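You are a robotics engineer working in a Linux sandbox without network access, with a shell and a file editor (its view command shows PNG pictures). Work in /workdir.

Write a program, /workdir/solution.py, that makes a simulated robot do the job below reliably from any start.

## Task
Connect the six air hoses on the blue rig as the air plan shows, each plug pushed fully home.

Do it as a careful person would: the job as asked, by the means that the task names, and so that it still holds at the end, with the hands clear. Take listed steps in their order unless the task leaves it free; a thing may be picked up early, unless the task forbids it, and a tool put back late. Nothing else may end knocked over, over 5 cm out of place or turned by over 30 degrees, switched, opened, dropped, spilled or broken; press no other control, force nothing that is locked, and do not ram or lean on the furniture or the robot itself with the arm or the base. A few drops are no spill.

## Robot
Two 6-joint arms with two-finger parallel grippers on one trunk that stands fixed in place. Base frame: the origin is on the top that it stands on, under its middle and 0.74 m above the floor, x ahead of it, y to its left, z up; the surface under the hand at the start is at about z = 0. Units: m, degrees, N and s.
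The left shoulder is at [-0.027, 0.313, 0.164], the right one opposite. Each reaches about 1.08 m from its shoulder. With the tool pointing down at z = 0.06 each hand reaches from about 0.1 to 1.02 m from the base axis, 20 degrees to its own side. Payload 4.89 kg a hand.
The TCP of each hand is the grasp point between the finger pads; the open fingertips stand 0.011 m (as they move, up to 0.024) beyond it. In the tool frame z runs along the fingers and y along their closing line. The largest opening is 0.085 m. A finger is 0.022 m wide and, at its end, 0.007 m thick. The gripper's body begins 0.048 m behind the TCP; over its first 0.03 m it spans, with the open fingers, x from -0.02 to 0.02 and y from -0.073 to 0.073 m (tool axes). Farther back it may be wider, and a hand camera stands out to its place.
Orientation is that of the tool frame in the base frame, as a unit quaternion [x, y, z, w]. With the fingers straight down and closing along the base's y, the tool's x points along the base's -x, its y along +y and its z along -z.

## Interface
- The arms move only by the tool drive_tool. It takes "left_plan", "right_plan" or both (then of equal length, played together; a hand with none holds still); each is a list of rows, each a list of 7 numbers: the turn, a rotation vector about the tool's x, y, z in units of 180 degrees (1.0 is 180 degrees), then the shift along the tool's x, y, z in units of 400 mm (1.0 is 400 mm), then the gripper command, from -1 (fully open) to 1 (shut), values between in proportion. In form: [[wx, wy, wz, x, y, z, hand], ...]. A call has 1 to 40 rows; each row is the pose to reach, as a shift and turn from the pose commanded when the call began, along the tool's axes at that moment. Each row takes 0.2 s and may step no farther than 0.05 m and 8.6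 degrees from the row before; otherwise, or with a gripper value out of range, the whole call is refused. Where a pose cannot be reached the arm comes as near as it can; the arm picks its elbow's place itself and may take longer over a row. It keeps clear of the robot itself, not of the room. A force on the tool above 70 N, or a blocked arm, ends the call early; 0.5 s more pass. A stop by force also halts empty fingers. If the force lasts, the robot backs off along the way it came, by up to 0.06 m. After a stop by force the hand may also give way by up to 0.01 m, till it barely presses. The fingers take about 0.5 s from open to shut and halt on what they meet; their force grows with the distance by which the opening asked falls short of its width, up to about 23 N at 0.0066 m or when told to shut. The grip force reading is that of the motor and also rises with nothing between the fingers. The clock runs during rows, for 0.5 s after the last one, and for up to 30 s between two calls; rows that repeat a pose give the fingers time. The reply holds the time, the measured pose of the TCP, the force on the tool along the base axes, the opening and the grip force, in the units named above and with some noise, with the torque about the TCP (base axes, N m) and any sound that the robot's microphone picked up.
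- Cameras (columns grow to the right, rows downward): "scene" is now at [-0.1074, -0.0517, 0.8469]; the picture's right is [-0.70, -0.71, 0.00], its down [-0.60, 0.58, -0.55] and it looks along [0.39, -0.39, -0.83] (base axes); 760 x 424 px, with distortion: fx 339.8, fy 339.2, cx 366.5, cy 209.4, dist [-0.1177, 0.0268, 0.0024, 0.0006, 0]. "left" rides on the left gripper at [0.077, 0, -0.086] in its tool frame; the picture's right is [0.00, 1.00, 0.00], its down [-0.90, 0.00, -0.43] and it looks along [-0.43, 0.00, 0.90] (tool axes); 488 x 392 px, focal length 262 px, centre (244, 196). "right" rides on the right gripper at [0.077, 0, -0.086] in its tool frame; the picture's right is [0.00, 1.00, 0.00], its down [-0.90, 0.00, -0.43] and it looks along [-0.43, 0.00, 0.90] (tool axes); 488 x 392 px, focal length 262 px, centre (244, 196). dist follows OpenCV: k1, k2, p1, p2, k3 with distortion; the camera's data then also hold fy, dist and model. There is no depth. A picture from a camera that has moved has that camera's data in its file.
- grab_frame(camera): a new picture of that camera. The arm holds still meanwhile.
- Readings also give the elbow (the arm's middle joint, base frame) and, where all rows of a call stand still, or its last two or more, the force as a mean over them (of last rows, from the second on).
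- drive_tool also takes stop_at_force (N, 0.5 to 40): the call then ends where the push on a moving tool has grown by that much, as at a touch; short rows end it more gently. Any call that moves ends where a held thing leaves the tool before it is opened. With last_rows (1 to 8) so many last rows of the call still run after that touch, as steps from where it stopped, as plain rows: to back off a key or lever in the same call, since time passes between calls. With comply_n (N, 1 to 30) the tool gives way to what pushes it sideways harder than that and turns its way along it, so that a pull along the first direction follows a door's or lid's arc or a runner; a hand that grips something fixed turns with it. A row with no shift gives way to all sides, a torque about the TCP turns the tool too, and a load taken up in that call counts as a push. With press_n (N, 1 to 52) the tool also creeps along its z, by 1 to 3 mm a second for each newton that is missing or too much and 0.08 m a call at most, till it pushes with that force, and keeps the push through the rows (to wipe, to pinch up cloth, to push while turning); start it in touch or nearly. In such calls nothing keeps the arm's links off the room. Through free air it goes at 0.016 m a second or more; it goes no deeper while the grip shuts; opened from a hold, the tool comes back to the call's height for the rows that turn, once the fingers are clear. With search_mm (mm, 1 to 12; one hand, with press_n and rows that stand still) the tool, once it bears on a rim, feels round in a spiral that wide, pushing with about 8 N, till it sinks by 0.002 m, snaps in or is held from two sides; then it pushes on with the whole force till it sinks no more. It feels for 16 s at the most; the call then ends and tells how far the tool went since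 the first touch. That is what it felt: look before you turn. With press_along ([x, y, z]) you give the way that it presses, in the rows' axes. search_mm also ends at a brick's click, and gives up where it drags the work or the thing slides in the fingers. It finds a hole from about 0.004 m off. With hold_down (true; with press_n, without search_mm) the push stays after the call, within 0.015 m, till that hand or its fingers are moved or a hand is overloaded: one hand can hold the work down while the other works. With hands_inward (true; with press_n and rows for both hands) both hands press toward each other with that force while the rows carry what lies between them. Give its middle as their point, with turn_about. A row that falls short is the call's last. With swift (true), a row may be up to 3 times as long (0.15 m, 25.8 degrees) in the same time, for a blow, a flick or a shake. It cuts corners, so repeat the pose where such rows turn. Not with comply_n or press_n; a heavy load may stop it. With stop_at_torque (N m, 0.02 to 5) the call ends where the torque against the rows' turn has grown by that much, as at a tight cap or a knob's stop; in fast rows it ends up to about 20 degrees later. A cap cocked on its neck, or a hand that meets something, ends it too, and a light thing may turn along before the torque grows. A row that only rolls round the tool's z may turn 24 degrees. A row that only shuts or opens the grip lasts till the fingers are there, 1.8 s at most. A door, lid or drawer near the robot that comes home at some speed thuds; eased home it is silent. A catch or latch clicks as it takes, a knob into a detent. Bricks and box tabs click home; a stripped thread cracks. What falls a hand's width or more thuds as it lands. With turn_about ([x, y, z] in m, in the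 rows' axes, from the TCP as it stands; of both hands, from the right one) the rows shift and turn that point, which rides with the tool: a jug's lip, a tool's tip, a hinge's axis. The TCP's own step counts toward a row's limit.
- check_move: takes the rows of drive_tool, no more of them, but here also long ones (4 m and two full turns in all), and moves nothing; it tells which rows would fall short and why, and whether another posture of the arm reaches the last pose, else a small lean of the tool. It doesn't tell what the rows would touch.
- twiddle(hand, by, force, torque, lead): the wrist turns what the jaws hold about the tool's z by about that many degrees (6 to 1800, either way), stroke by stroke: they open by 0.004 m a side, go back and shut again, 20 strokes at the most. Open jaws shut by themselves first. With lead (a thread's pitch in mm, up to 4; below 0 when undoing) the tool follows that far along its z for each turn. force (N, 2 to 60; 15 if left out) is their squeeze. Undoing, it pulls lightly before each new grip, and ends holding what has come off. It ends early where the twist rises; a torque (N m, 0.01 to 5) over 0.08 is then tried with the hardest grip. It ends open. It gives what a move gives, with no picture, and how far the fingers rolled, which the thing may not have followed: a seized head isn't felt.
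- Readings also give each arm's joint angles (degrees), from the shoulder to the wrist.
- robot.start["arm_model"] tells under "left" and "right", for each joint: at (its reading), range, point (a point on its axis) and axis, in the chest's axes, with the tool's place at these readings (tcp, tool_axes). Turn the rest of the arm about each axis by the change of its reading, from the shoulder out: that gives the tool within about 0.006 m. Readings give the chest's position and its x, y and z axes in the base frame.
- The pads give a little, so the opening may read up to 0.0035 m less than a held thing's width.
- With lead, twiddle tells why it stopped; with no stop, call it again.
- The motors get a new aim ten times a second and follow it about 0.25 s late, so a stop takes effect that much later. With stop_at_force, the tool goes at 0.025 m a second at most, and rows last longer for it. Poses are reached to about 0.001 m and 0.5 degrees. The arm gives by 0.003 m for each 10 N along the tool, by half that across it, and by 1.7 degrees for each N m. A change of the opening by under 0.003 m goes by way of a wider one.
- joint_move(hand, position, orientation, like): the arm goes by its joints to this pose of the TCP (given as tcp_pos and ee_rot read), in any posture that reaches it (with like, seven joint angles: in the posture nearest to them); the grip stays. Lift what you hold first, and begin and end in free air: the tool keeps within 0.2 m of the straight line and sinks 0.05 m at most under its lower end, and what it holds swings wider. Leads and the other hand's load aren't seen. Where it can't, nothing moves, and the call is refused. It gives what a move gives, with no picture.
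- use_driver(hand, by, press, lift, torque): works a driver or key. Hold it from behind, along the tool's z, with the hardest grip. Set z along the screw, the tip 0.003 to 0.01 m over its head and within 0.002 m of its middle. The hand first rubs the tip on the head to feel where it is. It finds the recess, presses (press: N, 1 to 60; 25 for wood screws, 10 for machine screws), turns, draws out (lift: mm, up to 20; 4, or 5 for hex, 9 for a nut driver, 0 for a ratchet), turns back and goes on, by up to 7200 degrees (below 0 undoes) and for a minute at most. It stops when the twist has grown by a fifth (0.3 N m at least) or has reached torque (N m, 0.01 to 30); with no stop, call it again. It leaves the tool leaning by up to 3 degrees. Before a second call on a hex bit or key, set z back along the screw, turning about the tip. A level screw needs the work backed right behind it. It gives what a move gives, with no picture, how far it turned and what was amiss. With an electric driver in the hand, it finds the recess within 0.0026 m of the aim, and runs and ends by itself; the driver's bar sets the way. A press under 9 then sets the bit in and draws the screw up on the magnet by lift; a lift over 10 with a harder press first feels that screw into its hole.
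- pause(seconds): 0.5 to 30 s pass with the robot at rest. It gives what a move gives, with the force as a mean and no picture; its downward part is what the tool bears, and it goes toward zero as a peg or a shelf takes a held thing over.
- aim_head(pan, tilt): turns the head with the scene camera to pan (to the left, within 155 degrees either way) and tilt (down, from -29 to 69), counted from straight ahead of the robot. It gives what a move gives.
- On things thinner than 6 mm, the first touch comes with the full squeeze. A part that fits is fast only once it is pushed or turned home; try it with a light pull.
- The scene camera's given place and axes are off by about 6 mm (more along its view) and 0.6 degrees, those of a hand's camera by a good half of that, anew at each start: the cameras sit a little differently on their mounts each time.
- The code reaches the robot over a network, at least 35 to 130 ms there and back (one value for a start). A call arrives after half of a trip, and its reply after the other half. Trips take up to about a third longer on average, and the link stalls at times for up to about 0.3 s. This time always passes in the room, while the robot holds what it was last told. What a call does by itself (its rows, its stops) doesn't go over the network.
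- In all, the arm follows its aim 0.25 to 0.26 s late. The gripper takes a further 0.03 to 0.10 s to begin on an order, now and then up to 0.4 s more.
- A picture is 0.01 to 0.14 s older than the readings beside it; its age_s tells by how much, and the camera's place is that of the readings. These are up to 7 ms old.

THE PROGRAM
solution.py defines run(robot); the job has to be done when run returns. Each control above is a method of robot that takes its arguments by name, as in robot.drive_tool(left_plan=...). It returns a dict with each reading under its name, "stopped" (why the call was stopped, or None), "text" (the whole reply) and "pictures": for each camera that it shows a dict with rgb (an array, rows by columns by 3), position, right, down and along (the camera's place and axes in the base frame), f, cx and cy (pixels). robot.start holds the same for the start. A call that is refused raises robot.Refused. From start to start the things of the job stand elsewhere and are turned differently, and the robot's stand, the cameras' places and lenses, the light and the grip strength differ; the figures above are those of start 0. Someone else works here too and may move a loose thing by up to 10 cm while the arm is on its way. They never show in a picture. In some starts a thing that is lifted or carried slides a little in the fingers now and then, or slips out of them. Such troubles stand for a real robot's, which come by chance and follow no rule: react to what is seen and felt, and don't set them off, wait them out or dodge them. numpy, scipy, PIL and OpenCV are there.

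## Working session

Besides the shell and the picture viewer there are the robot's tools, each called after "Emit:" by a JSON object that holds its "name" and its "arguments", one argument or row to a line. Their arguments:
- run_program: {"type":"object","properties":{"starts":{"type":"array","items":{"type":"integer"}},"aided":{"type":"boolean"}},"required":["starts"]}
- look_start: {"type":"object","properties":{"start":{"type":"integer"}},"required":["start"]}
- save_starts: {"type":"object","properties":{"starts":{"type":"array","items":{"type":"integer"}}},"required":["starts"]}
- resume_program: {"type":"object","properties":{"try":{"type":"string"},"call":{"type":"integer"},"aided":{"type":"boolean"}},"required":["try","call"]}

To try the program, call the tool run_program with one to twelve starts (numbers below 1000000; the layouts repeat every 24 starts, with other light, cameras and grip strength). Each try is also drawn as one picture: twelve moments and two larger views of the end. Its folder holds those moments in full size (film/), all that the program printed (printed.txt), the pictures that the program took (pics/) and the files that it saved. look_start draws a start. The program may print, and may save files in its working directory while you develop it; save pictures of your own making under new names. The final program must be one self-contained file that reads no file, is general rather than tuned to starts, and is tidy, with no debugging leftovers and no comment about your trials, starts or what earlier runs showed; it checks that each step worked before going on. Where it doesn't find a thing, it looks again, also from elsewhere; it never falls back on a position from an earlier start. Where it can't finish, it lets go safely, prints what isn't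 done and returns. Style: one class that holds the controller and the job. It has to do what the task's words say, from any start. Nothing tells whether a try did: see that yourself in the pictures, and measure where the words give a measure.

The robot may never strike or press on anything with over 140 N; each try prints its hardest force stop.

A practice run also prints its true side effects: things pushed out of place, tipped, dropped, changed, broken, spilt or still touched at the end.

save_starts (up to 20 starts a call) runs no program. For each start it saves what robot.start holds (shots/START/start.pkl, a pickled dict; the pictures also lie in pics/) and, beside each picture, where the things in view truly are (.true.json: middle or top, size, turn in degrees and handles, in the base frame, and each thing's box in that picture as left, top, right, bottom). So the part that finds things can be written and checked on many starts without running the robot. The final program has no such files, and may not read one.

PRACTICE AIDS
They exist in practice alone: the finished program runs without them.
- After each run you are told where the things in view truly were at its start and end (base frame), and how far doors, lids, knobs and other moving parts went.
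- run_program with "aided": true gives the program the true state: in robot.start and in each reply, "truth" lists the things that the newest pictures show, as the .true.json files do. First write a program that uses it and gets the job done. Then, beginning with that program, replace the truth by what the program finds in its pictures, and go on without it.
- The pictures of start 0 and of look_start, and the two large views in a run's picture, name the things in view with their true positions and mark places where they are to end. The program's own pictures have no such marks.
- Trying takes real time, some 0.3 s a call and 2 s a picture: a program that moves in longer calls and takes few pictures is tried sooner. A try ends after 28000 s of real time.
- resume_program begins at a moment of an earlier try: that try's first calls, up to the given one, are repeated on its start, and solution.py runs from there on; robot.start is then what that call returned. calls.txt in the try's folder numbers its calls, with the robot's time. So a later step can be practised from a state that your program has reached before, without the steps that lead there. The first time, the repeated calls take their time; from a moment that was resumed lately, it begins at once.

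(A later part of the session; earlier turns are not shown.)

```bash
cd /workdir; sed -n 300,385p src/a_head.py; sed -n 1,256p src/b_motion.py
```

```text
def twin_port(port):
    """The port that the air plan joins to this one."""
    return next(pair[pair[0] == port] for pair in PLAN.values() if port in pair)


def card_at(place, yaw, doubt):
    """The plan's card, with the room that it may take up as a box that leans like it."""
    axes = frame(UP, heading(yaw))
    return SimpleNamespace(place=place, axes=axes, doubt=doubt, to_box=axes @ CARD_SHEAR,
                           box=(-0.004 - 0.1 * doubt, 1.0, -CARD_SIDE - doubt, CARD_SIDE + doubt, CARD_TOP + 0.004))


def plug_at(colour, shoulder, along, score=1.0, doubt=0.02, tail=HOSE_LENGTH, inward=(0, 0, 0)):
    """A plug, how far off its place may be, the length of hose behind it, and the side to which that hose tends to bend."""
    return SimpleNamespace(colour=colour, shoulder=shoulder, along=along, middle=shoulder - 0.012 * along, score=score,
                           doubt=doubt, tail=tail, inward=np.array(inward, float))


def side_toward(along, way, sure):
    """The side of a plug that faces this way; shorter than 1 if the way leads less far aside than is sure."""
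    side = way - along * (way @ along)
    return side / max(np.linalg.norm(side), sure)


def hindrance(points, weight, berth=0.007):
    """Points of a hose, how much it matters to push them, and how far a hand should keep from them."""
    return SimpleNamespace(points=points, weight=weight, berth=berth)


def hanging_from(hold, shoulder, axes):
    """The shoulder and direction of the far plug where it hangs from a held one; the hose keeps some of its bend."""
    along, inward = axes[..., 2], axes @ hold.inward
    curl = inward * LEVEL / (1 - 0.75 * inward[..., 2:])
    return (shoulder - along * (0.08, 0.08, 0.122) + 0.053 * curl - 0.7 * hold.plug.tail * UP,
            unit(0.5 * unit(along * LEVEL + 0.6 * curl) - UP))


def laid_flat(shoulder, along, tolerance):
    """A plug's pose, set flat on the table if it nearly is."""
    if abs(shoulder[2] + along[2] * SLEEVE[0] / 2 - SLEEVE[2]) > tolerance or abs(along[2]) > 0.055:
        return shoulder, along
    return np.r_[shoulder[:2], SLEEVE[2]], unit(along * LEVEL)


def hose_curve(start, start_along, end, end_along):
    """The curve of a hose between two plugs, given by their shoulders and directions."""
    start, start_along, end, end_along = [v[..., None, :] for v in (start, start_along, end, end_along)]
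    t, pull = np.linspace(0, 1, 31)[:, None], 0.15
    chord = (1 - t) ** 2 * (1 + 2 * t) * (start + CONE[0] * start_along) + t ** 2 * (3 - 2 * t) * (end + CONE[0] * end_along)
    bulge = -3 * t * (1 - t) * ((1 - t) * start_along + t * end_along)
    for _ in range(6):
        used = np.linalg.norm(np.diff(chord + pull * bulge, axis=-2), axis=-1, keepdims=True).sum(-2, keepdims=True)
        pull = np.clip(pull + 0.7 * (HOSE_LENGTH - used), 0.02, 0.25)
    return chord + pull * bulge


def hose_strain(first, second):
    """For two plugs given as shoulder and axes: the length of hose that they need, and its twist in radians."""
    chord = second[0] - first[0] + CONE[0] * (second[1][..., 2] - first[1][..., 2])
    length, way, marks = np.linalg.norm(chord, axis=-1), unit(chord), []
    for tangent, mark in ((-first[1][..., 2], first[1][..., 0]), (second[1][..., 2], second[1][..., 0])):
        cosine = np.clip((tangent * way).sum(-1), -0.9999, 1)
        length = length + 0.04 * (np.arccos(cosine) - np.sqrt(1 - cosine ** 2)) + 0.25 * ramp(cosine, -0.7, -1)
        marks.append(mark - ((mark * way).sum(-1) / (1 + cosine))[..., None] * (tangent + way))
    return length, np.arctan2((cross(*marks) * way).sum(-1), (marks[0] * marks[1]).sum(-1))


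def wrap(angle):
    return (angle + np.pi) % (2 * np.pi) - np.pi


def remembered(method):
    """Keeps what a planning method returns for the same ports and holds, till the plans are cleared."""
    def recall(self, *args):
        key = method, *[(arg.hand, arg.plug.colour, arg.plug.tail, arg.at.tobytes(), arg.axes.tobytes())
                        if isinstance(arg, SimpleNamespace) else arg for arg in args]
        if key not in self.plans:
            self.plans[key] = method(self, *args)
        return self.plans[key]
    return recall


class Failed(Exception):
    """A step did not work."""


class HoseJob:
    def __init__(self, robot):
        self.robot, self.state = robot, robot.start
        self.aim = {hand: self.pose(hand) for hand in HANDS}
        self.gap = {hand: FULL_GAP for hand in HANDS}
        self.mount = {camera: np.zeros(6) for camera in HANDS + ("scene",)}
        self.white = {camera: np.ones(3, np.float32) for camera in HANDS + ("scene",)}
        self.rig = None
        self.card = None
        self.rig_fit = {}
        self.refused = {hand: [] for hand in HANDS}
        self.parking = {}
        self.seated = {}
        self.hoses = {}
        self.loose = {}
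        self.lying = {}
        self.fallen = {}
        self.held = {}
        self.fitter = None
        self.twist = 0.0
        self.missed = []
        self.mistaken = []
        self.blocked = []
        self.plans = {}
        self.failures = dict.fromkeys(PLAN, 0)
        self.overview = []
        self.working = None
        self.rng = np.random.default_rng(0)

    # ------------------------------------------------------------------ the room

    def pose(self, hand):
        return np.array(self.state[hand + "_tcp_pos"]), Rotation.from_quat(self.state[hand + "_ee_rot"]).as_matrix()

    def joints(self, hand):
        return inverse(hand, *self.aim[hand])

    def port(self, name, hand=None):
        """Where a port is, as measured with this hand's camera."""
        if hand not in self.rig_fit:
            return self.rig + PORTS[name]
        fit = self.rig_fit[hand]
        return fit[:3] + Rotation.from_rotvec(fit[3:]).apply(PORTS[name])

    def opening(self, hand):
        return max(self.gap[hand], WIDTHS["sleeve"])

    def body(self, hand):
        """An arm as it stands, as rows of x, y, z, radius."""
        _, centres, radius = arm_spheres(hand, self.joints(hand), self.opening(hand))
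        return np.column_stack([centres, radius])

    def feet(self):
        """The feet of the mast and the arms, as rows of x, y, z, radius."""
        return np.vstack([MAST[:2]] + [self.body(hand)[:1] * [1, 1, 0, 1.5] for hand in HANDS])

    def seated_plugs(self, hand):
        """The plugs that are home, as rows of x, y, z, radius."""
        return np.reshape([(*self.port(name, hand) + UP * z, radius) for name in self.seated
                           for z, radius in ((0.007, 0.0075), (0.017, 0.0075), (0.028, 0.0055))], (-1, 4))

    def hose_points(self, but=None):
        """The room that the hoses off the table and their free plugs may take up, as rows of x, y, z, radius."""
        sway = np.sin(np.linspace(0, np.pi, 31))
        hoses = [np.column_stack([hose, 0.003 + sway * (0.015 if self.connected(colour) else 0.04)])
                 for colour, hose in self.hoses.items() if colour != but]
        return np.vstack([MAST[:0]] + hoses + [(*plug.middle, plug.doubt) for colour, plug in self.loose.items() if colour != but])

    def off_rig(self, points):
        return np.min([box_distance(points - self.rig, box) for box in RIG_BOXES], 0)

    def off_card(self, points, depth=1.0):
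        """The distance from the card's face and what lies up to this depth behind it."""
        box = self.card.box
        return CARD_SLOPE[2] * box_distance((points - self.card.place) @ self.card.to_box, (box[0], depth, *box[2:]))

    def sight_range(self, eye, sight):
        """How far these lines of sight go before they meet the rig or the card."""
        card = box_range((eye - self.card.place) @ self.card.to_box, sight @ self.card.to_box, [self.card.box])
        return np.minimum(box_range(eye - self.rig, sight, RIG_BOXES), card)

    def margins(self, hand, q, gap=None, room=0.0, other=None, but=None):
        """The arm's free distance from each kind of obstacle, in columns.

        With room, further columns ask for that much more, also from the hoses but one.
        The other arm is taken as it stands unless its joint angles are given.
        """
        flat, gap = np.reshape(q, (-1, 6)), gap or self.opening(hand)
        other = self.joints(OTHER[hand]) if other is None else other
        out = np.full((len(flat), 16), -1.0)
        valid = np.flatnonzero(np.all((flat >= JOINT_LOW) & (flat <= JOINT_HIGH), -1))
        for rows in np.array_split(valid, len(valid) // 400 + 1) if len(valid) else []:
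            part, p, r = arm_spheres(hand, flat[rows], gap)
            rel, moving, outer, links = p - self.rig, part > 0, part > 2, r + np.where(part < 4, 0.012, 0.0)
            squares, inner = np.einsum("...i,...i", p, p), part < 3
            own = squares[:, None, outer] + squares[:, inner, None] - 2 * p[:, inner] @ p[:, outer].transpose(0, 2, 1)
            own = np.sqrt(np.abs(own)) - r[inner, None]
            refused = np.reshape(self.refused[hand] + [np.full(6, 9.0)], (-1, 6))
            arm = arms_apart(hand, flat[rows], gap, other[rows] if other.ndim > 1 else other, self.opening(OTHER[hand]))
            table, rig, mast, *rest, hoses = [m.min(-1) for m in (
                (p[..., 2] - links - 0.025 * (part < 4))[:, outer],
                self.off_rig(p[:, outer]) - (links + 0.005 * (part == 4))[outer],
                off_spheres(p, MAST) - r - np.where(part < 4, 0.03, 0.012),
                (np.minimum(0.366 - rel[..., 0], rel[..., 1] + 0.516) - r)[:, moving],
                (box_distance(rel, (-1.5, -0.495, -0.6, -0.12, 0.92)) - r)[:, moving],
                (self.off_card(p) - links)[:, moving],
                np.minimum(own[:, part[inner] < 2].min(1) - r[outer] - 0.035, posture_margin(flat[rows])[:, None]),
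                (own[:, part[inner] == 2].min(1) - r[outer] - 0.025)[:, part[outer] > 3],
                0.2 * distances(flat[rows] * JOINT_WEIGHT, refused * JOINT_WEIGHT) - 0.025,
                off_spheres(p[:, outer], self.seated_plugs(hand)) - links[outer],
                off_spheres(p[:, outer], self.hose_points(but) if room else MAST[:0]) - r[outer])]
            out[rows] = np.column_stack([table, rig, mast, arm, *rest, table - room, rig - room, mast - room / 3,
                                         arm - room / 2, hoses - room])
        return out.reshape(np.shape(q)[:-1] + (16,))

    def clearance(self, hand, q, **options):
        return self.margins(hand, q, **options).min(-1)

    # ------------------------------------------------------------------ moving

    def route(self, start, goal, scale, margins, turns=600):
        """Fine steps from start to goal with no margin below zero, by a tree from each end; None if none is found.

        A margin that is below zero at an end may be as low near that end.
        """
        ends = np.array([start, goal]) * scale
        slack = np.minimum(margins(ends / scale) - 0.002, 0)
        if slack.min() < -0.5:
            return None

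        def edge(a, b):
            return np.linspace(a, b, int(np.abs(b - a).max() / 0.035) + 2)

        def free(steps):
            near = ramp(np.abs(steps[:, None] - ends).max(-1), 0.8, 0.25)
            return (margins(steps / scale) >= (near[..., None] * slack).min(1)).all(-1)

        path = list(ends) if free(edge(*ends)).all() else None
        trees = [[[ends[0]]], [[ends[1]]]]
        for turn in range(0 if path else turns):
            tree, far_tree = trees[turn % 2], trees[1 - turn % 2]
            target = ends[0] + (ends[1] - ends[0]) * self.rng.random() + self.rng.normal(size=len(start)) * (0.2 + turn / 300)
            branch = min(tree, key=lambda nodes: np.linalg.norm(nodes[-1] - target))
            steps = edge(branch[-1], target)[:30]
            last = np.argmin(np.append(free(steps), False)) - 2
            if last < 1:
                continue
            tree.append(branch + [steps[last]])
            far = min(far_tree, key=lambda nodes: np.linalg.norm(nodes[-1] - steps[last]))
            if free(edge(steps[last], far[-1])).all():
                path = (tree[-1] + far[::-1])[::-1 if turn % 2 else 1]
                for _ in range(40):
                    s, t = np.sort(self.rng.uniform(0, len(path) - 1, 2))
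                    a, b = [path[int(u)] + u % 1 * (path[int(u) + 1] - path[int(u)]) for u in (s, t)]
                    if int(s) < int(t) and free(edge(a, b)).all():
                        path = path[:int(s) + 1] + [a, b] + path[int(t) + 1:]
                break
        return path and np.concatenate([edge(a, b)[1:] for a, b in zip(path, path[1:])]) / scale

    def drive(self, poses, **options):
        """Sends rows of tool poses for one hand or both as one call. Returns whether the call ran to its end."""
        plans = {}
        for hand, (points, rots) in poses.items():
            p0, r0 = self.aim[hand]
            grip = np.full(len(points), np.clip(1 - 2 * self.gap[hand] / FULL_GAP, -1, 1))
            turns = Rotation.from_matrix(r0.T @ rots).as_rotvec() / np.pi
            plans[hand + "_plan"] = np.column_stack([turns, (points - p0) @ r0 / 0.4, grip]).tolist()
        self.state = self.robot.drive_tool(**plans, **options)
        short = dict(re.findall(r"(left|right) hand out of reach.*?row (\d+)", self.state["text"]))
        for hand, (points, rots) in poses.items():
            if hand in short:
                row = min(int(short[hand]), len(points) - 1)
                self.refused[hand].append(np.nan_to_num(inverse(hand, points[row], rots[row])))
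            self.aim[hand] = self.pose(hand)
        whole = not short and not self.state["stopped"]
        for hand in poses:
            self.keep_posture(hand)
        return whole

    def keep_posture(self, hand):
        """Brings an arm back to the elbow-up posture if it has swung into another."""
        q = np.degrees(self.joints(hand))
        if np.abs(np.delete(self.state[hand + "_joint angles"], 2) - q)[:3].max() > 15:
            self.state = self.robot.joint_move(hand=hand, position=self.state[hand + "_tcp_pos"],
                                               orientation=self.state[hand + "_ee_rot"], like=np.insert(q, 2, 0).tolist())
            self.aim[hand] = self.pose(hand)

    def follow(self, steps, speed=1.0):
        """Drives one hand or both through fine steps of joint angles; by feel with a hose in hand or near one."""
        steps = {hand: np.vstack([self.joints(hand), q]) for hand, q in steps.items()}
        spans = 1e-9
        for hand, q in steps.items():
            points, rots = forward(hand, q)
            turns = Rotation.from_matrix(rots[:-1].transpose(0, 2, 1) @ rots[1:]).magnitude()
            spans = np.maximum(spans, np.maximum(np.linalg.norm(np.diff(points, axis=0), axis=1) / 0.04, turns / 0.14))
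        marks = np.append(0, np.cumsum(spans / speed))
        at = np.append(np.linspace(0, marks[-1], int(marks[-1]) + 2)[1:], marks[-1])
        rows = {hand: make_interp_spline(marks, q, 1)(at) for hand, q in steps.items()}
        near = np.any([(self.margins(hand, q, room=0.03)[:, -1] < 0) | (hand in self.held) for hand, q in rows.items()], 0)
        near = minimum_filter1d(maximum_filter1d(near, 7, mode="nearest"), 5, mode="nearest")
        cuts = np.r_[0, np.flatnonzero(np.diff(near)) + 1, len(at)]
        return all(self.drive({hand: forward(hand, q[k:min(k + 40, end)]) for hand, q in rows.items()},
                              **({"stop_at_force": 10} if near[k] else {}))
                   for start, end in zip(cuts, cuts[1:]) for k in range(start, end, 40))

    def way_out(self, hand, q, room):
        """Steps that draw the hand back along its fingers till it has this much room, as far as that helps."""
        p, rot = forward(hand, q)
        steps = inverse(hand, p - np.arange(0, 0.13, 0.01)[:, None] * rot[:, 2], rot[None])
        margins = self.margins(hand, steps, room=room)
        useful = (margins[:-1].min(-1) < 0) & (margins[1:] > np.minimum(margins[:-1] - 0.001, 0.002)).all(-1)
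        useful &= np.abs(np.diff(steps, axis=0)).max(-1) < 0.3
        return np.vstack([q, steps[1:np.argmin(np.append(useful, False)) + 1]])

    def go(self, hand, goal, room=0.03):
        """Takes the empty hand to these joint angles on a path that keeps clear of everything."""
        for _ in range(4):
            leave, arrive = self.way_out(hand, self.joints(hand), room), self.way_out(hand, goal, room)[::-1]
            routes = (self.route(leave[-1], arrive[0], JOINT_WEIGHT, lambda q: self.margins(hand, q, room=room * share), turns)
                      for share, turns in ((1, 200), (0.5, 300), (0.1, 600)))
            steps = next((steps for steps in routes if steps is not None), None)
            if steps is None:
                break
            if self.follow({hand: np.vstack([leave, steps, arrive])}):
                return
            if self.state["stopped"]:
                self.withdraw(hand)
        raise Failed("no free way for the %s arm" % hand)

    def open_lengths(self, hand, points):
        """For rows of places that begin where the hand is: its joint angles, and how many places it can go through."""
        q = inverse(hand, points, self.aim[hand][1][None])
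        flat = q.reshape(-1, 6)
        steps = {name: flat if name == hand else np.tile(self.joints(name), (len(flat), 1)) for name in self.held}
        margins = (self.carry_margins(steps, 0) if hand in self.held else self.margins(hand, flat)).reshape(q.shape[:-1] + (-1,))
        free = (margins > np.minimum(margins[..., :1, :], 0) - 0.002).all(-1)
        free &= np.abs(np.diff(q, axis=-2, prepend=q[..., :1, :])).max(-1) < 0.25
        return q, np.maximum(np.cumprod(free, -1).sum(-1), 1)

    def shift(self, hand, way, **options):
        """Moves a hand straight by this much, or as far as it can go."""
        points = self.aim[hand][0] + np.linspace(0, 1, int(np.linalg.norm(way) / 0.005) + 2)[:, None] * way
        return self.line(hand, points[self.open_lengths(hand, points)[1] - 1], step=0.01, **options)

    def give_way(self, hand):
        """Yields to what pulls on a hand. Returns the side of the hand, seen along its fingers, on which that acts."""
        z = self.aim[hand][1][:, 2]
        force, torque = (np.array(self.state[hand + name]) for name in ("_contact_force", "_wrist_torque"))
        if np.linalg.norm(force) < 2:
            return np.zeros(3)
        self.shift(hand, 0.02 * unit(force))
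        side = cross(force, torque + 0.09 * cross(z, force)) / (force @ force) - 0.03 * unit(force)
        return unit(side - z * (side @ z))
```

```bash
cd /workdir; sed -n 1,330p src/e_job.py
```

```text
    # ------------------------------------------------------------------ finding the hoses

    def use(self, hand, gap):
        """Gives this hand the room to work, unless the other one holds something."""
        if self.gap[OTHER[hand]] > 0:
            self.park(OTHER[hand])
        self.working, self.gap[hand] = hand, gap

    def nearest_hand(self, place):
        return min(self.rig_fit, key=lambda hand: np.linalg.norm(self.body(hand)[0, :3] - place) + 0.1 * self.rng.random())

    def survey(self, side):
        """Pictures that cover the table on one side of the rig."""
        x, y = np.mgrid[-0.36:0.18:0.03, -0.015:0.53:0.03]
        spots = self.rig + np.stack([x, side * y, 0 * x + SLEEVE[2]], -1).reshape(-1, 3)
        spots = spots[np.min([self.off_rig(spots * LEVEL), self.off_card(spots), off_spheres(spots, self.feet())], 0) > 0.01]
        near, seen, tried = distances(spots, spots) < 0.16, np.zeros(len(spots)), np.zeros(len(spots))
        views = []
        for _ in range(5):
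            need = np.interp(seen, (0, 1, 1.6), (1, 0.25, 0)) * 0.5 ** tried
            patch = near[np.argmax(near @ need)]
            if need[patch].sum() < 6:
                break
            targets = spots[patch & (need >= np.median(need[patch]))]
            reach = {hand: np.linalg.norm(self.body(hand)[0, :2] - targets.mean(0)[:2]) for hand in self.rig_fit}
            for hand in sorted(reach, key=lambda hand: abs(reach[hand] - 0.4) + 0.15 * (hand != self.working)):
                self.use(hand, FULL_GAP)
                view = self.look_at(hand, targets, (0.38, 0.46), (55, 70, 88), lambda back, _: -2 * back[:, 2], 0.05)
                if view is not None:
                    views.append(view)
                    seen += visible(view, spots) * ramp(np.linalg.norm(spots - view.pos, axis=1), 0.7, 0.55)
                    break
            tried += patch
        return views

    def views_round(self, hand, targets, ranges, elevations, count):
        """Pictures of a wide place from several sides."""
        self.use(hand, FULL_GAP)
        views = []

        def cost(back, _):
            return sum(2 * ramp(back @ unit(view.pos - targets.mean(0)), 0.7, 1) for view in views) - back[:, 2]

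        for _ in range(count):
            view = self.look_at(hand, targets, ranges, elevations, cost, 0.04)
            views += [view] * (view is not None)
        return views

    def find_hose(self, colour, views, centre, size):
        """Finds a hose that lies loose, with its plugs and its line, and says whether it did."""
        plugs = self.find_plugs(colour, views, centre * LEVEL + SLEEVE[2] * UP, (*size, 0), True)
        if not plugs or plugs[0].score < 0.6:
            raised = self.find_plugs(colour, views, centre * LEVEL + 0.055 * UP, (*np.minimum(size, 0.22), 0.045), False)
            plugs = raised if raised and raised[0].score > max([0.5] + [plug.score for plug in plugs]) else plugs
        if not plugs or plugs[0].score < 0.4:
            self.lying.pop(colour, None)
            return False
        plugs = plugs[:1] + [plug for plug in plugs[1:] if np.linalg.norm(plug.middle - plugs[0].middle) < 0.25][:1]
        line = self.trace(plugs[0], plugs[1] if plugs[1:] and plugs[1].score > 0.5 else None, views)
        for plug in plugs:
            plug.inward = side_toward(plug.along, line.mean(0) - plug.shoulder, 0.015)
        ways = unit(np.gradient(line, axis=0))
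        seen = self.hose_evidence(colour, views, line, ways)
        sure = np.minimum(maximum_filter1d(seen, 3, origin=1), maximum_filter1d(seen, 3, origin=-1)) > 0.45
        sure &= distances(line, np.array([plug.shoulder + CONE[0] * plug.along for plug in plugs])).min(-1) > 0.009
        outline = [point + way * shift for point, way in zip(line[sure], ways[sure]) for shift in (-0.003, 0, 0.003)]
        outline = np.array(outline + [plug.shoulder + t * plug.along for plug in plugs if plug.score > 0.5 or plug is plugs[0]
                                      for t in np.r_[-0.021:-0.002:0.003, 0.004:0.03:0.003]])
        self.lying[colour] = SimpleNamespace(plugs=plugs, line=line, ways=ways, seen=minimum_filter1d(seen, 3),
                                             outline=outline, under=[])
        return True

    def note_crossings(self, colour, views):
        """Records which hoses hide a bit of this one, in the pictures that look at that bit from most nearly above."""
        hose = self.lying[colour]
        weights = np.array([visible(view, hose.outline) * unit(view.pos - hose.outline)[:, 2] ** 8 for view in views])

        def share(name):
            like = [sample(self.tint(view, name), project(view, hose.outline)) for view in views]
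            return (weights * like).sum(0) / (weights.sum(0) + 0.02)

        hose.under = [name for name, other in self.lying.items() if name != colour and np.any(
            (share(name) - share(colour) > 0.7) & (distances(hose.outline, other.outline).min(-1) < 0.025))]

    def find_hoses(self):
        """Surveys the table and the rig and finds all hoses that still lie there."""
        first, second = (1, -1) if self.working == "left" else (-1, 1)
        self.overview = self.survey(first) + self.survey(second)
        self.overview += self.views_round(self.working, np.array([self.port(name) for name in PORTS]), (0.36, 0.44), (60, 85), 2)
        for colour in PLAN:
            if colour not in self.seated.values():
                self.find_hose(colour, self.overview, self.rig + (-0.04, 0.04, 0), (0.36, 0.57))
        for colour in self.lying:
            self.note_crossings(colour, self.overview)

    def close_views(self, hand, targets, preferred, elevations, views, count=2):
        """Adds pictures of a place, each from well apart of the others, till there are so many."""
        def cost(back, _):
            return preferred(back) + sum(3 * ramp(np.abs(back @ unit(view.pos - targets.mean(0))), 0.65, 0.95)
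                                         for view in views)

        for _ in range(count - len(views)):
            view = self.look_at(hand, targets, (0.2, 0.25, 0.32), elevations, cost, room=0.02)
            views = views + [view] * (view is not None)
        if not views:
            raise Failed("no place to look from")
        return views

    def sight_lying(self, colour):
        """Picks the hand for a hose on the table and takes a close look with it."""
        if colour in self.fallen:
            place = self.fallen.pop(colour)
            views = self.views_round(self.nearest_hand(place), place + 0.14 * heading(np.arange(0, 360, 30)), (0.4, 0.46), (55, 70, 88), 3)
            self.overview += views
            if views:
                self.find_hose(colour, views, place, (0.27, 0.27))
        if colour not in self.lying:
            self.find_hoses()
        if colour not in self.lying:
            raise Failed("the %s hose was not found" % colour)
        hose, option = self.lying[colour], self.choose_pick(HANDS, colour, self.overview)
        hand, aim = (option.hand, option.plug) if option else (self.working, hose.plugs[0])
        targets = np.vstack([aim.middle] + [plug.middle for plug in hose.plugs] + [hose.outline[::len(hose.outline) // 3]])
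        self.use(hand, FULL_GAP)
        views = self.close_views(hand, targets, lambda back: 1.5 * np.abs(back @ aim.along) - back[:, 2], (45, 60, 75, 88), [])
        if not self.find_hose(colour, views, hose.plugs[0].middle, (0.15, 0.15)):
            raise Failed("the %s hose is not where it was" % colour)
        self.note_crossings(colour, views)
        return hand, views

    def pinned(self, plug, views):
        """Whether two pictures from well apart both show the plug."""
        backs = np.reshape([unit(view.pos - plug.middle) for view in views
                            if self.plug_scores(plug.colour, [view], plug.shoulder, plug.along) > 0.5], (-1, 3))
        return np.abs(backs @ backs.T).min(initial=1) < 0.9

    def sight_plug(self, hand, colour, pointing=-0.4 * UP):
        """Measures the pose of a hose's free or offered plug, from close by. Returns the pictures, or None if it isn't there."""
        guess, views = self.loose[colour], []
        self.use(hand, GRASP_GAP)
        for count in (2, 3, 4, 5):
            targets = guess.shoulder + np.outer([0, -0.015, -0.03], guess.along)
            targets = np.vstack([targets, guess.middle + 0.45 * guess.doubt * heading(np.arange(0, 360, 120))])
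            views = self.close_views(hand, targets, lambda back: 1.5 * (back @ guess.along) ** 2, (5, 20, 32, 45, 60, 80), views, count)
            plugs = self.find_plugs(colour, views, guess.middle, np.full(3, max(guess.doubt, 0.03)), False, 4, pointing)
            for plug in plugs:
                if self.pinned(plug, views):
                    self.note_loose(plug)
                    return views
            if plugs and plugs[0].score > 0.45:
                guess = plug_at(colour, plugs[0].shoulder, plugs[0].along, doubt=max(guess.doubt * 0.7, 0.03))
            elif count > 2:
                break
        return None

    def sight_loose(self, colour):
        """Picks the hand for the free end of a hose whose other plug is home and takes a close look with it."""
        if colour not in self.loose:
            self.search_loose(colour)
        option = self.choose_pick(HANDS, colour, [])
        hand = option.hand if option else self.working
        views = self.sight_plug(hand, colour)
        if views is None:
            self.mistaken.append(self.loose.pop(colour).middle)
            raise Failed("the free %s plug was not where it was expected" % colour)
        return hand, views

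    def search_loose(self, colour):
        """Looks for the free plug of a half connected hose everywhere within the hose's reach."""
        base = self.home(colour)[0][0] * LEVEL
        views = self.views_round(self.nearest_hand(base), base + 0.14 * heading(np.arange(0, 360, 30)) + 0.02 * UP, (0.4, 0.46), (50, 65, 85), 4)
        plugs = []
        for height, size, lying in ((0.07, (0.1, 0.1, 0.063), False), (0.07, (0.31, 0.31, 0.063), False), (0.007, (0.31, 0.31, 0), True)):
            plugs += self.find_plugs(colour, views, base + height * UP, size, lying, 5) if views else []
        if not plugs:
            raise Failed("the free %s plug was not found" % colour)
        plug = max(plugs, key=lambda plug: plug.score - 0.25 * sum(np.linalg.norm(plug.middle - place) < 0.02 for place in self.mistaken))
        self.note_loose(plug_at(colour, plug.shoulder, plug.along, doubt=0.04))

    def search_held(self, hold):
        """Looks for the plug that a hand offers everywhere round and under that hand. Says whether it was found."""
        colour, hand = hold.plug.colour, OTHER[hold.hand]
        size = np.array([0.12, 0.12, 0.12] if self.home(colour) else [0.16, 0.16, 0.22])
        centre = self.held_pose(hold, self.joints(hold.hand))[0] - (size[2] - 0.08) * UP
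        targets = centre + 0.6 * size * np.array(list(product((-1, 1), repeat=3)))
        views = self.views_round(hand, targets, (0.33, 0.4, 0.47), (5, 20, 35, 50), 3)
        plugs = self.find_plugs(colour, views, centre, size, False) if views else []
        if plugs:
            self.note_loose(plug_at(colour, plugs[0].shoulder, plugs[0].along, doubt=0.04))
        return bool(plugs)

    def sight_offer(self, hold):
        """Measures the pose of the plug that a hand offers, and returns the pictures."""
        colour, taker = hold.plug.colour, OTHER[hold.hand]
        expected = self.loose[colour]
        views = self.sight_plug(taker, colour, expected.along * (1.0 if self.home(colour) and self.holds(hold) else 0.7))
        if not views and self.home(colour) and hold.part == "sleeve" and self.holds(hold):
            return []
        views = views or (self.search_held(hold) and self.sight_plug(taker, colour))
        self.check_holds()
        if not views:
            hold.unseen += 1
            if hold.unseen == 2:
                self.set_down()
            raise Failed("the offered %s plug was not seen" % colour)
        plug = self.loose[colour]
        plug.inward = side_toward(plug.along, expected.inward if self.home(colour) else UP, 0.3)
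        return views

    def note_loose(self, plug):
        """Records where the plug is that is to be taken next, and the hose that leads to it."""
        self.loose[plug.colour], self.hoses[plug.colour] = plug, self.hose_to(plug)

    def note_held(self):
        """Records where the hose in the hands is."""
        hold = list(self.held.values())[-1]
        colour = hold.plug.colour
        if len(self.held) == 1:
            self.note_loose(self.offered(hold, self.joints(hold.hand)))
        else:
            shoulder, axes = self.held_pose(hold, self.joints(hold.hand))
            self.loose.pop(colour, None)
            self.hoses[colour] = self.hose_to(plug_at(colour, shoulder, axes[:, 2]))

    # ------------------------------------------------------------------ handling a plug

    def sight_again(self, option, views):
        """The pose of what is to be gripped, from one more picture taken just before it."""
        plug, view = option.plug, self.look(option.hand)
        if plug.tail < HOSE_LENGTH:
            shifts = np.arange(-0.008, 0.0081, 0.001)[:, None] * option.frame[:, 1]
            points = plug.shoulder + shifts[:, None] - np.outer([0.039, 0.047, 0.055], plug.along)
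            scores = self.hose_evidence(plug.colour, [view], points, plug.along).mean(-1)
            shoulder, along, score = plug.shoulder + shifts[scores.argmax()], plug.along, scores.max()
        else:
            prior = self.lying_prior(plug.middle[2] < 0.01)
            shoulder, along = self.fit_plug(plug.colour, views + [view], plug.shoulder, plug.along, prior)
            score = sample(self.tint(view, plug.colour), project(view, shoulder - np.outer([0.005, 0.012, 0.019], along))).max()
            shoulder, along = laid_flat(shoulder, along, 0.0015)
        if score < 0.25 and visible(view, plug.middle, plug.colour) > 0.9:
            raise Failed("the %s hose is no longer there" % plug.colour)
        return shoulder, along

    def take(self, option, views):
        """Goes in to grip, and records how the thing sits in the fingers."""
        hand, rot = option.hand, option.frame @ option.axes
        self.use(hand, GRASP_GAP)
        try:
            self.go(hand, inverse(hand, option.plug.shoulder + option.frame @ option.at - LEAD_IN * rot[:, 2], rot), room=0.02)
            shoulder, along = self.sight_again(option, views) if views else (option.plug.shoulder, option.plug.along)
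            axes = frame(along, option.frame[:, 0])
            goal, rot = shoulder + axes @ option.at, axes @ option.axes
            self.line(hand, goal - 0.03 * rot[:, 2], rot, hold=0, stop_at_force=8)
            if not self.line(hand, goal, step=0.005, hold=2, stop_at_force=8):
                self.line(hand, self.aim[hand][0] - 0.001 * rot[:, 2])
            p, rot = self.pose(hand)
            if np.linalg.norm(p - goal) < 0.004:
                self.line(hand, gap=0.0, hold=1)
            if not self.holds(option):
                self.let_go(hand)
                raise Failed("the %s hose was missed" % option.plug.colour)
        except Failed:
            self.missed.append(option)
            raise
        flat = [1, 0, 1]
        option.at, option.axes = (p - shoulder) @ axes * flat, frame(rot[:, 2] @ axes * flat, rot[:, 0] @ axes * flat)
        self.held[hand] = option

    def holds(self, hold):
        """Whether the fingers have what they were meant to take."""
        excess = self.state[hold.hand + "_finger_gap"] - WIDTHS[hold.part]
        return self.gap[hold.hand] == 0 and -0.0035 < excess < 0.0015

    def let_go(self, hand):
        """Opens the fingers a little and takes them away."""
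        self.held.pop(hand, None)
        self.line(hand, gap=GRASP_GAP - 0.002, hold=1)
        self.shift(hand, -RELEASE * self.aim[hand][1][:, 2], hold=0, stop_at_force=8)
        self.withdraw(hand)

    def check_holds(self):
        """Notes which hands have lost their plug."""
        for hand, hold in list(self.held.items()):
            gap, colour = self.state[hand + "_finger_gap"], hold.plug.colour
            if gap < 0.002:
                self.give_up(hand)
                raise Failed("the %s hose slipped from the %s hand" % (colour, hand))
            if not self.holds(hold):
                hold.ready = False

    def give_up(self, hand):
        """Lets a plug go where it will."""
        colour, place = self.held[hand].plug.colour, self.aim[hand][0] * LEVEL
        self.let_go(hand)
        self.loose.pop(colour, None)
        if self.held:
            self.note_held()
        elif not self.home(colour):
            self.hoses.pop(colour, None)
            self.fallen[colour] = place

    def haul(self, steps, speed=0.6):
        """Moves the hands that hold a hose through these steps."""
        whole = self.follow(steps, speed)
        self.check_holds()
        if self.state["stopped"]:
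            hand = max(steps, key=lambda hand: np.linalg.norm(self.state[hand + "_contact_force"]))
            if not self.withdraw(hand):
                self.give_up(hand)
                raise Failed("the %s hand was caught and has let go" % hand)
            self.check_holds()
        self.note_held()
        if not whole:
            raise Failed("the hose was held up on the way")

    def carry(self, entries):
        """Takes the hose to the first of these goals that can be reached, and returns that entry."""
        entry, steps, twist = self.plan_carry(entries)
        self.haul(steps)
        self.twist = twist
        return entry

    def lift(self, hold):
        steps = self.lifting(hold, self.joints(hold.hand))
        if steps is not None and len(steps) > 1:
            self.haul({hold.hand: steps}, 0.4)

    def snapped(self):
        return "snap" in str(self.state.get("heard"))
```

```bash
cd /workdir; sed -n 330,660p src/e_job.py
```

```text
        return "snap" in str(self.state.get("heard"))

    def find_hole(self, hand, over, axes):
        """Taps round a port with the plug, which may have pivoted in the fingers, till its tip sinks in.

        The hand is at over when the tip should touch the port's mouth. Returns whether the hole was found.
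        """
        spots = np.stack(np.meshgrid(np.arange(-24, 25), np.arange(-8, 9)), -1).reshape(-1, 2) * 0.0005
        prior = (((spots - (-0.001, 0)) / (0.003, 0.001)) ** 2).sum(-1)
        cost, touches, rot, flat = prior, np.zeros((0, 3)), self.aim[hand][1], 0.0
        for count in range(12):
            spot, hover = over + axes[:, :2] @ spots[cost.argmin()], np.append(touches[:, 2], 0).min() - 0.003
            rows = np.vstack([self.aim[hand][0] * LEVEL + (over[2] - hover) * UP]
                             + [spot - depth * UP for depth in np.r_[hover, np.arange(hover, 0.0085, 0.001)]])
            self.drive({hand: (rows, np.tile(rot, (len(rows), 1, 1)))}, stop_at_force=3 + 0.25 * count)
            touches = np.vstack([touches, (self.aim[hand][0] - over) @ axes])
            if flat + 0.0012 < touches[-1, 2] < 0.005:
                self.line(hand, self.aim[hand][0] * LEVEL + rows[-1, 2] * UP, rot, step=0.001, stop_at_force=6)
            self.check_holds()
            if over[2] - self.aim[hand][0][2] > 0.005:
                return True
            if touches[-1, 2] < -0.012:
                break
            misfit = touches[:, 2] - np.interp(distances(spots, touches[:, :2]), *MOUTH)
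            level = np.median(misfit, -1, keepdims=True)
            cost = prior + (level[:, 0] / 0.0013) ** 2 + 4 * np.log1p(((misfit - level) / 0.0008) ** 2).sum(-1)
            flat = level[cost.argmin(), 0]
        return False

    def press(self, hand, height):
        """Pushes a plug down the rest of this height. Says whether it snapped in."""
        self.line(hand, self.aim[hand][0] - (max(height, 0) + 0.007) * UP, step=0.002, stop_at_force=22)
        return self.snapped()

    def push_home(self, hold, port):
        """Feels the held plug into its port and presses it till it snaps in. Says whether it did."""
        hand, home = hold.hand, self.port(port, hold.hand)
        axes = frame(-UP, self.aim[hand][1] @ hold.axes[0])
        seated, rot = home + axes @ hold.at, axes @ hold.axes
        arrived = self.line(hand, seated + (STEM[1] + 0.006) * UP, rot, step=0.01, hold=2, stop_at_force=8)
        self.check_holds()
        if arrived and self.find_hole(hand, seated + STEM[1] * UP, axes):
            # The hole sets a pivoted plug straight again.
            aside = axes @ ((self.aim[hand][0] - seated) @ axes * (0.15, 0.7, 0))
            self.line(hand, seated + aside + 0.016 * UP, step=0.002, hold=0, stop_at_force=15)
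            if self.snapped() or self.press(hand, self.aim[hand][0][2] - seated[2]):
                return True
            self.check_holds()
            height = self.aim[hand][0][2] - seated[2]
            if 0.002 < height < 0.019:
                # Something may be under the fingertips, so they take the sleeve higher up.
                self.line(hand, gap=0.02, hold=1)
                self.line(hand, self.aim[hand][0] + 0.008 * UP, step=0.004)
                self.line(hand, gap=0.0, hold=1)
                hold.at = hold.at - 0.008 * UP
                if self.holds(hold) and self.press(hand, height):
                    return True
        self.line(hand, self.aim[hand][0] * LEVEL + (seated[2] + DESCENT[0]) * UP, step=0.005, stop_at_force=14)
        self.check_holds()
        return False

    def set_down(self):
        """Lowers whatever the hands hold as far as they can go, and lets it go."""
        for hand, hold in list(self.held.items()):
            del self.held[hand]
            for _ in range(2):
                if not self.shift(hand, -0.35 * UP, stop_at_force=4):
                    break
            self.held[hand] = hold
            self.give_up(hand)

    # ------------------------------------------------------------------ a hose that is caught in the card

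    def by_corner(self, side, x, inset, z):
        """A grid by a front corner of the card: so far behind its front edge, inside its side edge, and high."""
        grid = np.stack(np.meshgrid(x, side * (CARD_SIDE - np.array(inset)), z), -1).reshape(-1, 3)
        return self.card.place + grid @ self.card.axes.T

    def corner_run(self, colour, side, views, x, inset, azimuths, length):
        """The straight bit of hose from a point of such a grid that shows best: how surely, where it ends, and its way."""
        ways = heading(azimuths) * (1, side, 1) @ self.card.axes.T
        points = self.by_corner(side, x, inset, (0.003, 0.009))[:, None, None] + np.linspace(0, length, 5)[:, None] * ways[:, None]
        scores = self.hose_evidence(colour, views, points, ways[:, None]).min(-1)
        i, k = np.unravel_index(scores.argmax(), scores.shape)
        return scores[i, k], points[i, k, -1] * LEVEL + WIDTHS["hose"] / 2 * UP, ways[k]

    def wedged(self, side, views):
        """How surely a hose runs into the card's fold near a corner and comes out at its side, and its colour."""
        def score(colour):
            inside, outside, past = [self.corner_run(colour, side, views, *run)[0] for run in (
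                ((-0.002, 0.002), np.arange(0.008, 0.06, 0.002), np.arange(150, 211, 10), 0.016),
                ((0.004, 0.008, 0.012), np.arange(-0.03, 0.005, 0.002), np.arange(90, 240, 10), 0.008),
                (np.arange(-0.008, 0.007, 0.002), 0, np.arange(240, 291, 10), 0.018))]
            return min(inside, outside) - past

        return max((score(colour), colour) for colour in PLAN)

    def hold_card(self, side):
        """Presses the card's foot to the table with the fingertips, from one side. Returns the places on the way in."""
        hand, grid = HANDS[side < 0], np.meshgrid((0.06, 0.08, 0.1), (60, 90, 120), np.radians((30, 45, 60)), np.arange(0, 360, 45))
        back, azimuth, lean, roll = np.reshape(grid, (4, -1))
        out = heading(azimuth) * (1, side, 1) @ self.card.axes.T
        rots = frame(-out * np.sin(lean)[:, None] - UP * np.cos(lean)[:, None], out) @ frame(UP, heading(roll))
        tips = self.by_corner(side, 0, 0.014, 0.003) + np.outer(back, self.card.axes[:, 0])
        tips[:, 2] += np.abs(rots[:, 2, :2]) @ (0.011, 0.007)
        ways = (tips - finger_reach(0) * rots[..., 2])[:, None] + [0.01 * UP + 0.05 * side * self.card.axes[:, 1], 0.01 * UP, 0 * UP]
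        q = np.nan_to_num(inverse(hand, ways, rots[:, None]))
        margins = self.margins(hand, q, 0.001, other=self.parking[OTHER[hand]])[..., 1:11]
        _, centres, radius = arm_spheres(hand, q, 0.001)
        margins[..., 5] = np.minimum(self.off_card(centres, 0.012) - radius, centres[..., 2] - radius + 0.003).min(-1)
        room = margins.min((1, 2))
        k = np.argmax(np.minimum(room, 0.006) - 0.01 * lean - 0.03 * back)
        if room[k] < -0.002:
            raise Failed("no way to hold the card")
        self.use(hand, GRASP_GAP)
        self.go(hand, q[k, 0], 0.02)
        self.line(hand, gap=0.0)
        arrived = self.line(hand, ways[k, 1], step=0.01, stop_at_force=4)
        if not arrived or self.line(hand, ways[k, 2] - 0.008 * UP, step=0.002, stop_at_force=5):
            self.leave_card(hand, ways[k])
            raise Failed("the card was missed")
        self.line(hand, hold=7, press_n=40, press_along=(-rots[k, 2]).tolist(), hold_down=True)
        return ways[k]

    def leave_card(self, hand, way):
        for point in way[[1, 1, 0]]:
            self.line(hand, point, step=0.01)
        self.gap[hand] = GRASP_GAP

    def pull_free(self, hand, colour, side, views):
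        """Draws a hose slowly along the card's fold and says whether it has come out at the corner."""
        _, point, way = self.corner_run(colour, side, views, -0.008, np.arange(0.004, 0.06, 0.002), np.arange(110, 211, 5), 0.02)
        pull, other = self.by_corner(side, -0.02, -0.07, 0.006)[0] - point, self.joints(OTHER[hand])
        handles = [plug_at(colour, point + 0.047 * along, along, tail=0.1) for along in (way, -way)]
        options = [option for handle in handles for option in self.grasps(hand, handle, "hose", self.strewn(handle), other)]
        for option in options:
            p, rot = forward(hand, option.q)
            room = self.clearance(hand, inverse(hand, p + np.linspace(0, pull, 6), rot[None]), gap=GRASP_GAP)
            option.cost += self.misses(option) + 2 * (room < 0).sum() + 6 * rot[2, 2]
        if not options:
            raise Failed("no way to take the %s hose at the card" % colour)
        self.take(min(options, key=lambda option: option.cost), views)
        del self.held[hand]
        whole = all(self.line(hand, point, step=0.001, hold=3, stop_at_force=30)
                    for point in self.aim[hand][0] + np.linspace(pull / 5, pull, 5))
        free = whole and self.state[hand + "_finger_gap"] > 0.002 and np.linalg.norm(self.state[hand + "_contact_force"]) < 3.5
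        self.let_go(hand)
        return free

    def clear_corner(self, side):
        """Frees a hose that is wedged in a corner of the card, while the other hand holds the card. Says whether there was one."""
        hand, way, targets = HANDS[side < 0], None, self.by_corner(side, (-0.04, 0.01), (-0.02, 0.04), 0.005)
        corner, suspect = self.by_corner(side, 0, 0, 0), self.wedged(side, self.overview)
        near = any(distances(hose.line, corner).min() < 0.03 for hose in self.lying.values())
        for _ in range(5 if near or suspect[0] > 0.02 else 0):
            try:
                self.use(hand, FULL_GAP)
                views = self.close_views(hand, targets, lambda back: -2 * back[:, 2] + 6 * ramp(back[:, 0], 0, 1), (45, 60, 75, 88), [])
                if way is None:
                    score, colour = max(suspect, self.wedged(side, views))
                    if score < 0.2:
                        break
                    way = self.hold_card(-side)
                if self.pull_free(hand, colour, side, views):
                    break
            except Failed as trouble:
                print("%s; trying again" % trouble)
        if way is not None:
            self.leave_card(OTHER[hand], way)
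        return way is not None

    # ------------------------------------------------------------------ the job

    def pick_up(self, colour):
        """Takes a hose from the table, or its free end from wherever that has come to rest."""
        hand, views = (self.sight_loose if self.home(colour) else self.sight_lying)(colour)
        if colour != self.next_hose():
            return
        option = self.choose_pick([hand], colour, views)
        if option is None:
            raise Failed("no way to take the %s hose" % colour)
        self.take(option, views)
        self.fitter, self.twist = option.fitter, 0.0
        self.lying.pop(colour, None)

    def pass_on(self, hold):
        """One hand offers a plug and the other takes it."""
        colour, taker = hold.plug.colour, OTHER[hold.hand]
        self.twist *= len(self.home(colour))
        self.carry(self.meetings(hold))
        views = self.sight_offer(hold)
        options = self.catches(taker, self.loose[colour], self.joints(hold.hand), self.twist)
        if not options:
            raise Failed("no way to take the offered %s plug" % colour)
        self.take(options[0], views)
        if self.home(colour) or np.linalg.norm(self.aim[taker][0] - self.aim[hold.hand][0]) < 0.45 * hold.plug.tail:
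            self.let_go(hold.hand)
        self.note_held()

    def fit(self, hold):
        """Pushes a plug home, while the other hand holds the other end if that isn't home yet."""
        hand, colour = hold.hand, hold.plug.colour
        hold.ready, hold.tried = not hold.tried, True
        starts = [(self.held[name], self.joints(name)) for name in (hand, OTHER[hand]) if name in self.held]
        port = self.carry(self.fittings(starts, self.twist, 100))[2]
        if not self.push_home(hold, port):
            self.blocked.append((port, self.aim[hand][1] @ hold.axes[0]))
            raise Failed("the %s plug did not go in" % colour)
        self.seated[port] = colour
        del self.held[hand]
        if self.held:
            self.note_held()
        else:
            self.loose.pop(colour)
            self.hoses[colour] = hose_curve(self.port(port), -UP, self.port(twin_port(port)), -UP)
        self.let_go(hand)
        self.plans.clear()
        if not self.held:
            self.inspect()

    def release(self, hold):
        """Lets one end of a hose go, if that can be done from where it would hang from the other hand anyway."""
        try:
            self.carry(self.partings(hold))
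        finally:
            if len(self.held) == 2:
                self.give_up(hold.hand)

    def work_on(self, colour):
        """Does the next step with a hose."""
        holds = sorted(self.held.values(), key=lambda hold: (hold.ready, hold.hand != self.fitter))
        if not holds:
            return self.pick_up(colour)
        hold = holds[0]
        if len(holds) == 1:
            self.lift(hold)
            self.use(hold.hand, 0.0)
        if hold.ready and hold.hand == self.fitter and len(holds) == len(self.free_ports(colour)):
            self.fit(hold)
        elif len(holds) == 1:
            self.pass_on(hold)
        else:
            self.release(hold)

    def next_hose(self):
        """The hose to work on: one that is begun, else the next in the plan, unless another lies over its ports."""
        def rank(colour):
            return self.failures[colour] // 5 - 2 * len(self.home(colour))

        for hold in self.held.values():
            return hold.plug.colour
        waiting = [colour for colour in PLAN if not self.connected(colour) and self.failures[colour] < 20]
        if not waiting:
            return None
        first = min(waiting, key=rank)
        span = np.linspace(*[self.port(name)[:2] for name in PLAN[first]], 12)
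        across = [colour for colour in waiting if colour in self.lying
                  and (distances(self.lying[colour].outline[:, :2], span).min(-1) < 0.025).sum() > 2]
        return min(across + [first], key=rank)

    def prepare(self):
        self.find_rig()
        self.choose_parking()
        views = []
        for hand in HANDS[::-1]:
            self.use(hand, FULL_GAP)
            views += self.calibrate(hand)
        if not self.rig_fit:
            raise Failed("the ports were not found")
        self.find_card(views)
        self.find_hoses()
        self.find_card(views + self.overview)
        if any([self.clear_corner(side) for side in (1, -1)]):
            self.find_hoses()

    def connect_all(self):
        for _ in range(200):
            colour = self.next_hose()
            if colour is None:
                return
            try:
                self.work_on(colour)
            except (Failed, self.robot.Refused) as trouble:
                print("%s; trying again" % trouble)
                self.failures[colour] += 1
                self.plans.clear()
                if self.failures[colour] % 5 == 0:
                    self.set_down()

    def inspect(self):
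        """Looks the rig over: notes how its hoses stand, and takes a plug that is not home as not connected."""
        hand, rises = self.working, np.arange(0.001, 0.032, 0.002)
        targets = np.array([self.port(name) + rise * UP for name in PORTS for rise in (0, 0.14)])
        views = self.views_round(hand, targets, (0.36, 0.42), (30, 45, 65), 4)
        if not views:
            return
        empty = [name for view in views for name in self.spot_ports(view, 0.003)]
        for name, colour in list(self.seated.items()):
            shoulders = self.port(name, hand) + rises[:, None] * UP
            scores = self.plug_scores(colour, views, shoulders, 0 * shoulders - UP)
            if scores[:2].max() < (0.25 if name in empty else scores.max() - 0.3):
                print("the %s plug is not home in port %s" % (colour, name))
                del self.seated[name]
                self.loose.pop(colour, None)
                self.hoses.pop(colour, None)
                if self.home(colour):
                    self.note_loose(plug_at(colour, shoulders[scores.argmax()], -UP))
        for colour in filter(self.connected, PLAN):
            line = self.trace(*[plug_at(colour, self.port(name, hand), -UP) for name in PLAN[colour]], views)
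            if self.hose_evidence(colour, views, line, unit(np.gradient(line, axis=0))).mean() > 0.25:
                self.hoses[colour] = line[np.linspace(0, len(line) - 1, 31).round().astype(int)]

    def run(self):
        try:
            self.prepare()
            self.connect_all()
        except (Failed, self.robot.Refused) as trouble:
            print("giving up: %s" % trouble)
        self.set_down()
        for hand in self.parking:
            self.park(hand)
        left = [colour for colour in PLAN if not self.connected(colour)]
        print("not connected: " + ", ".join(left) if left else "all six hoses are connected")


def run(robot):
    HoseJob(robot).run()
```

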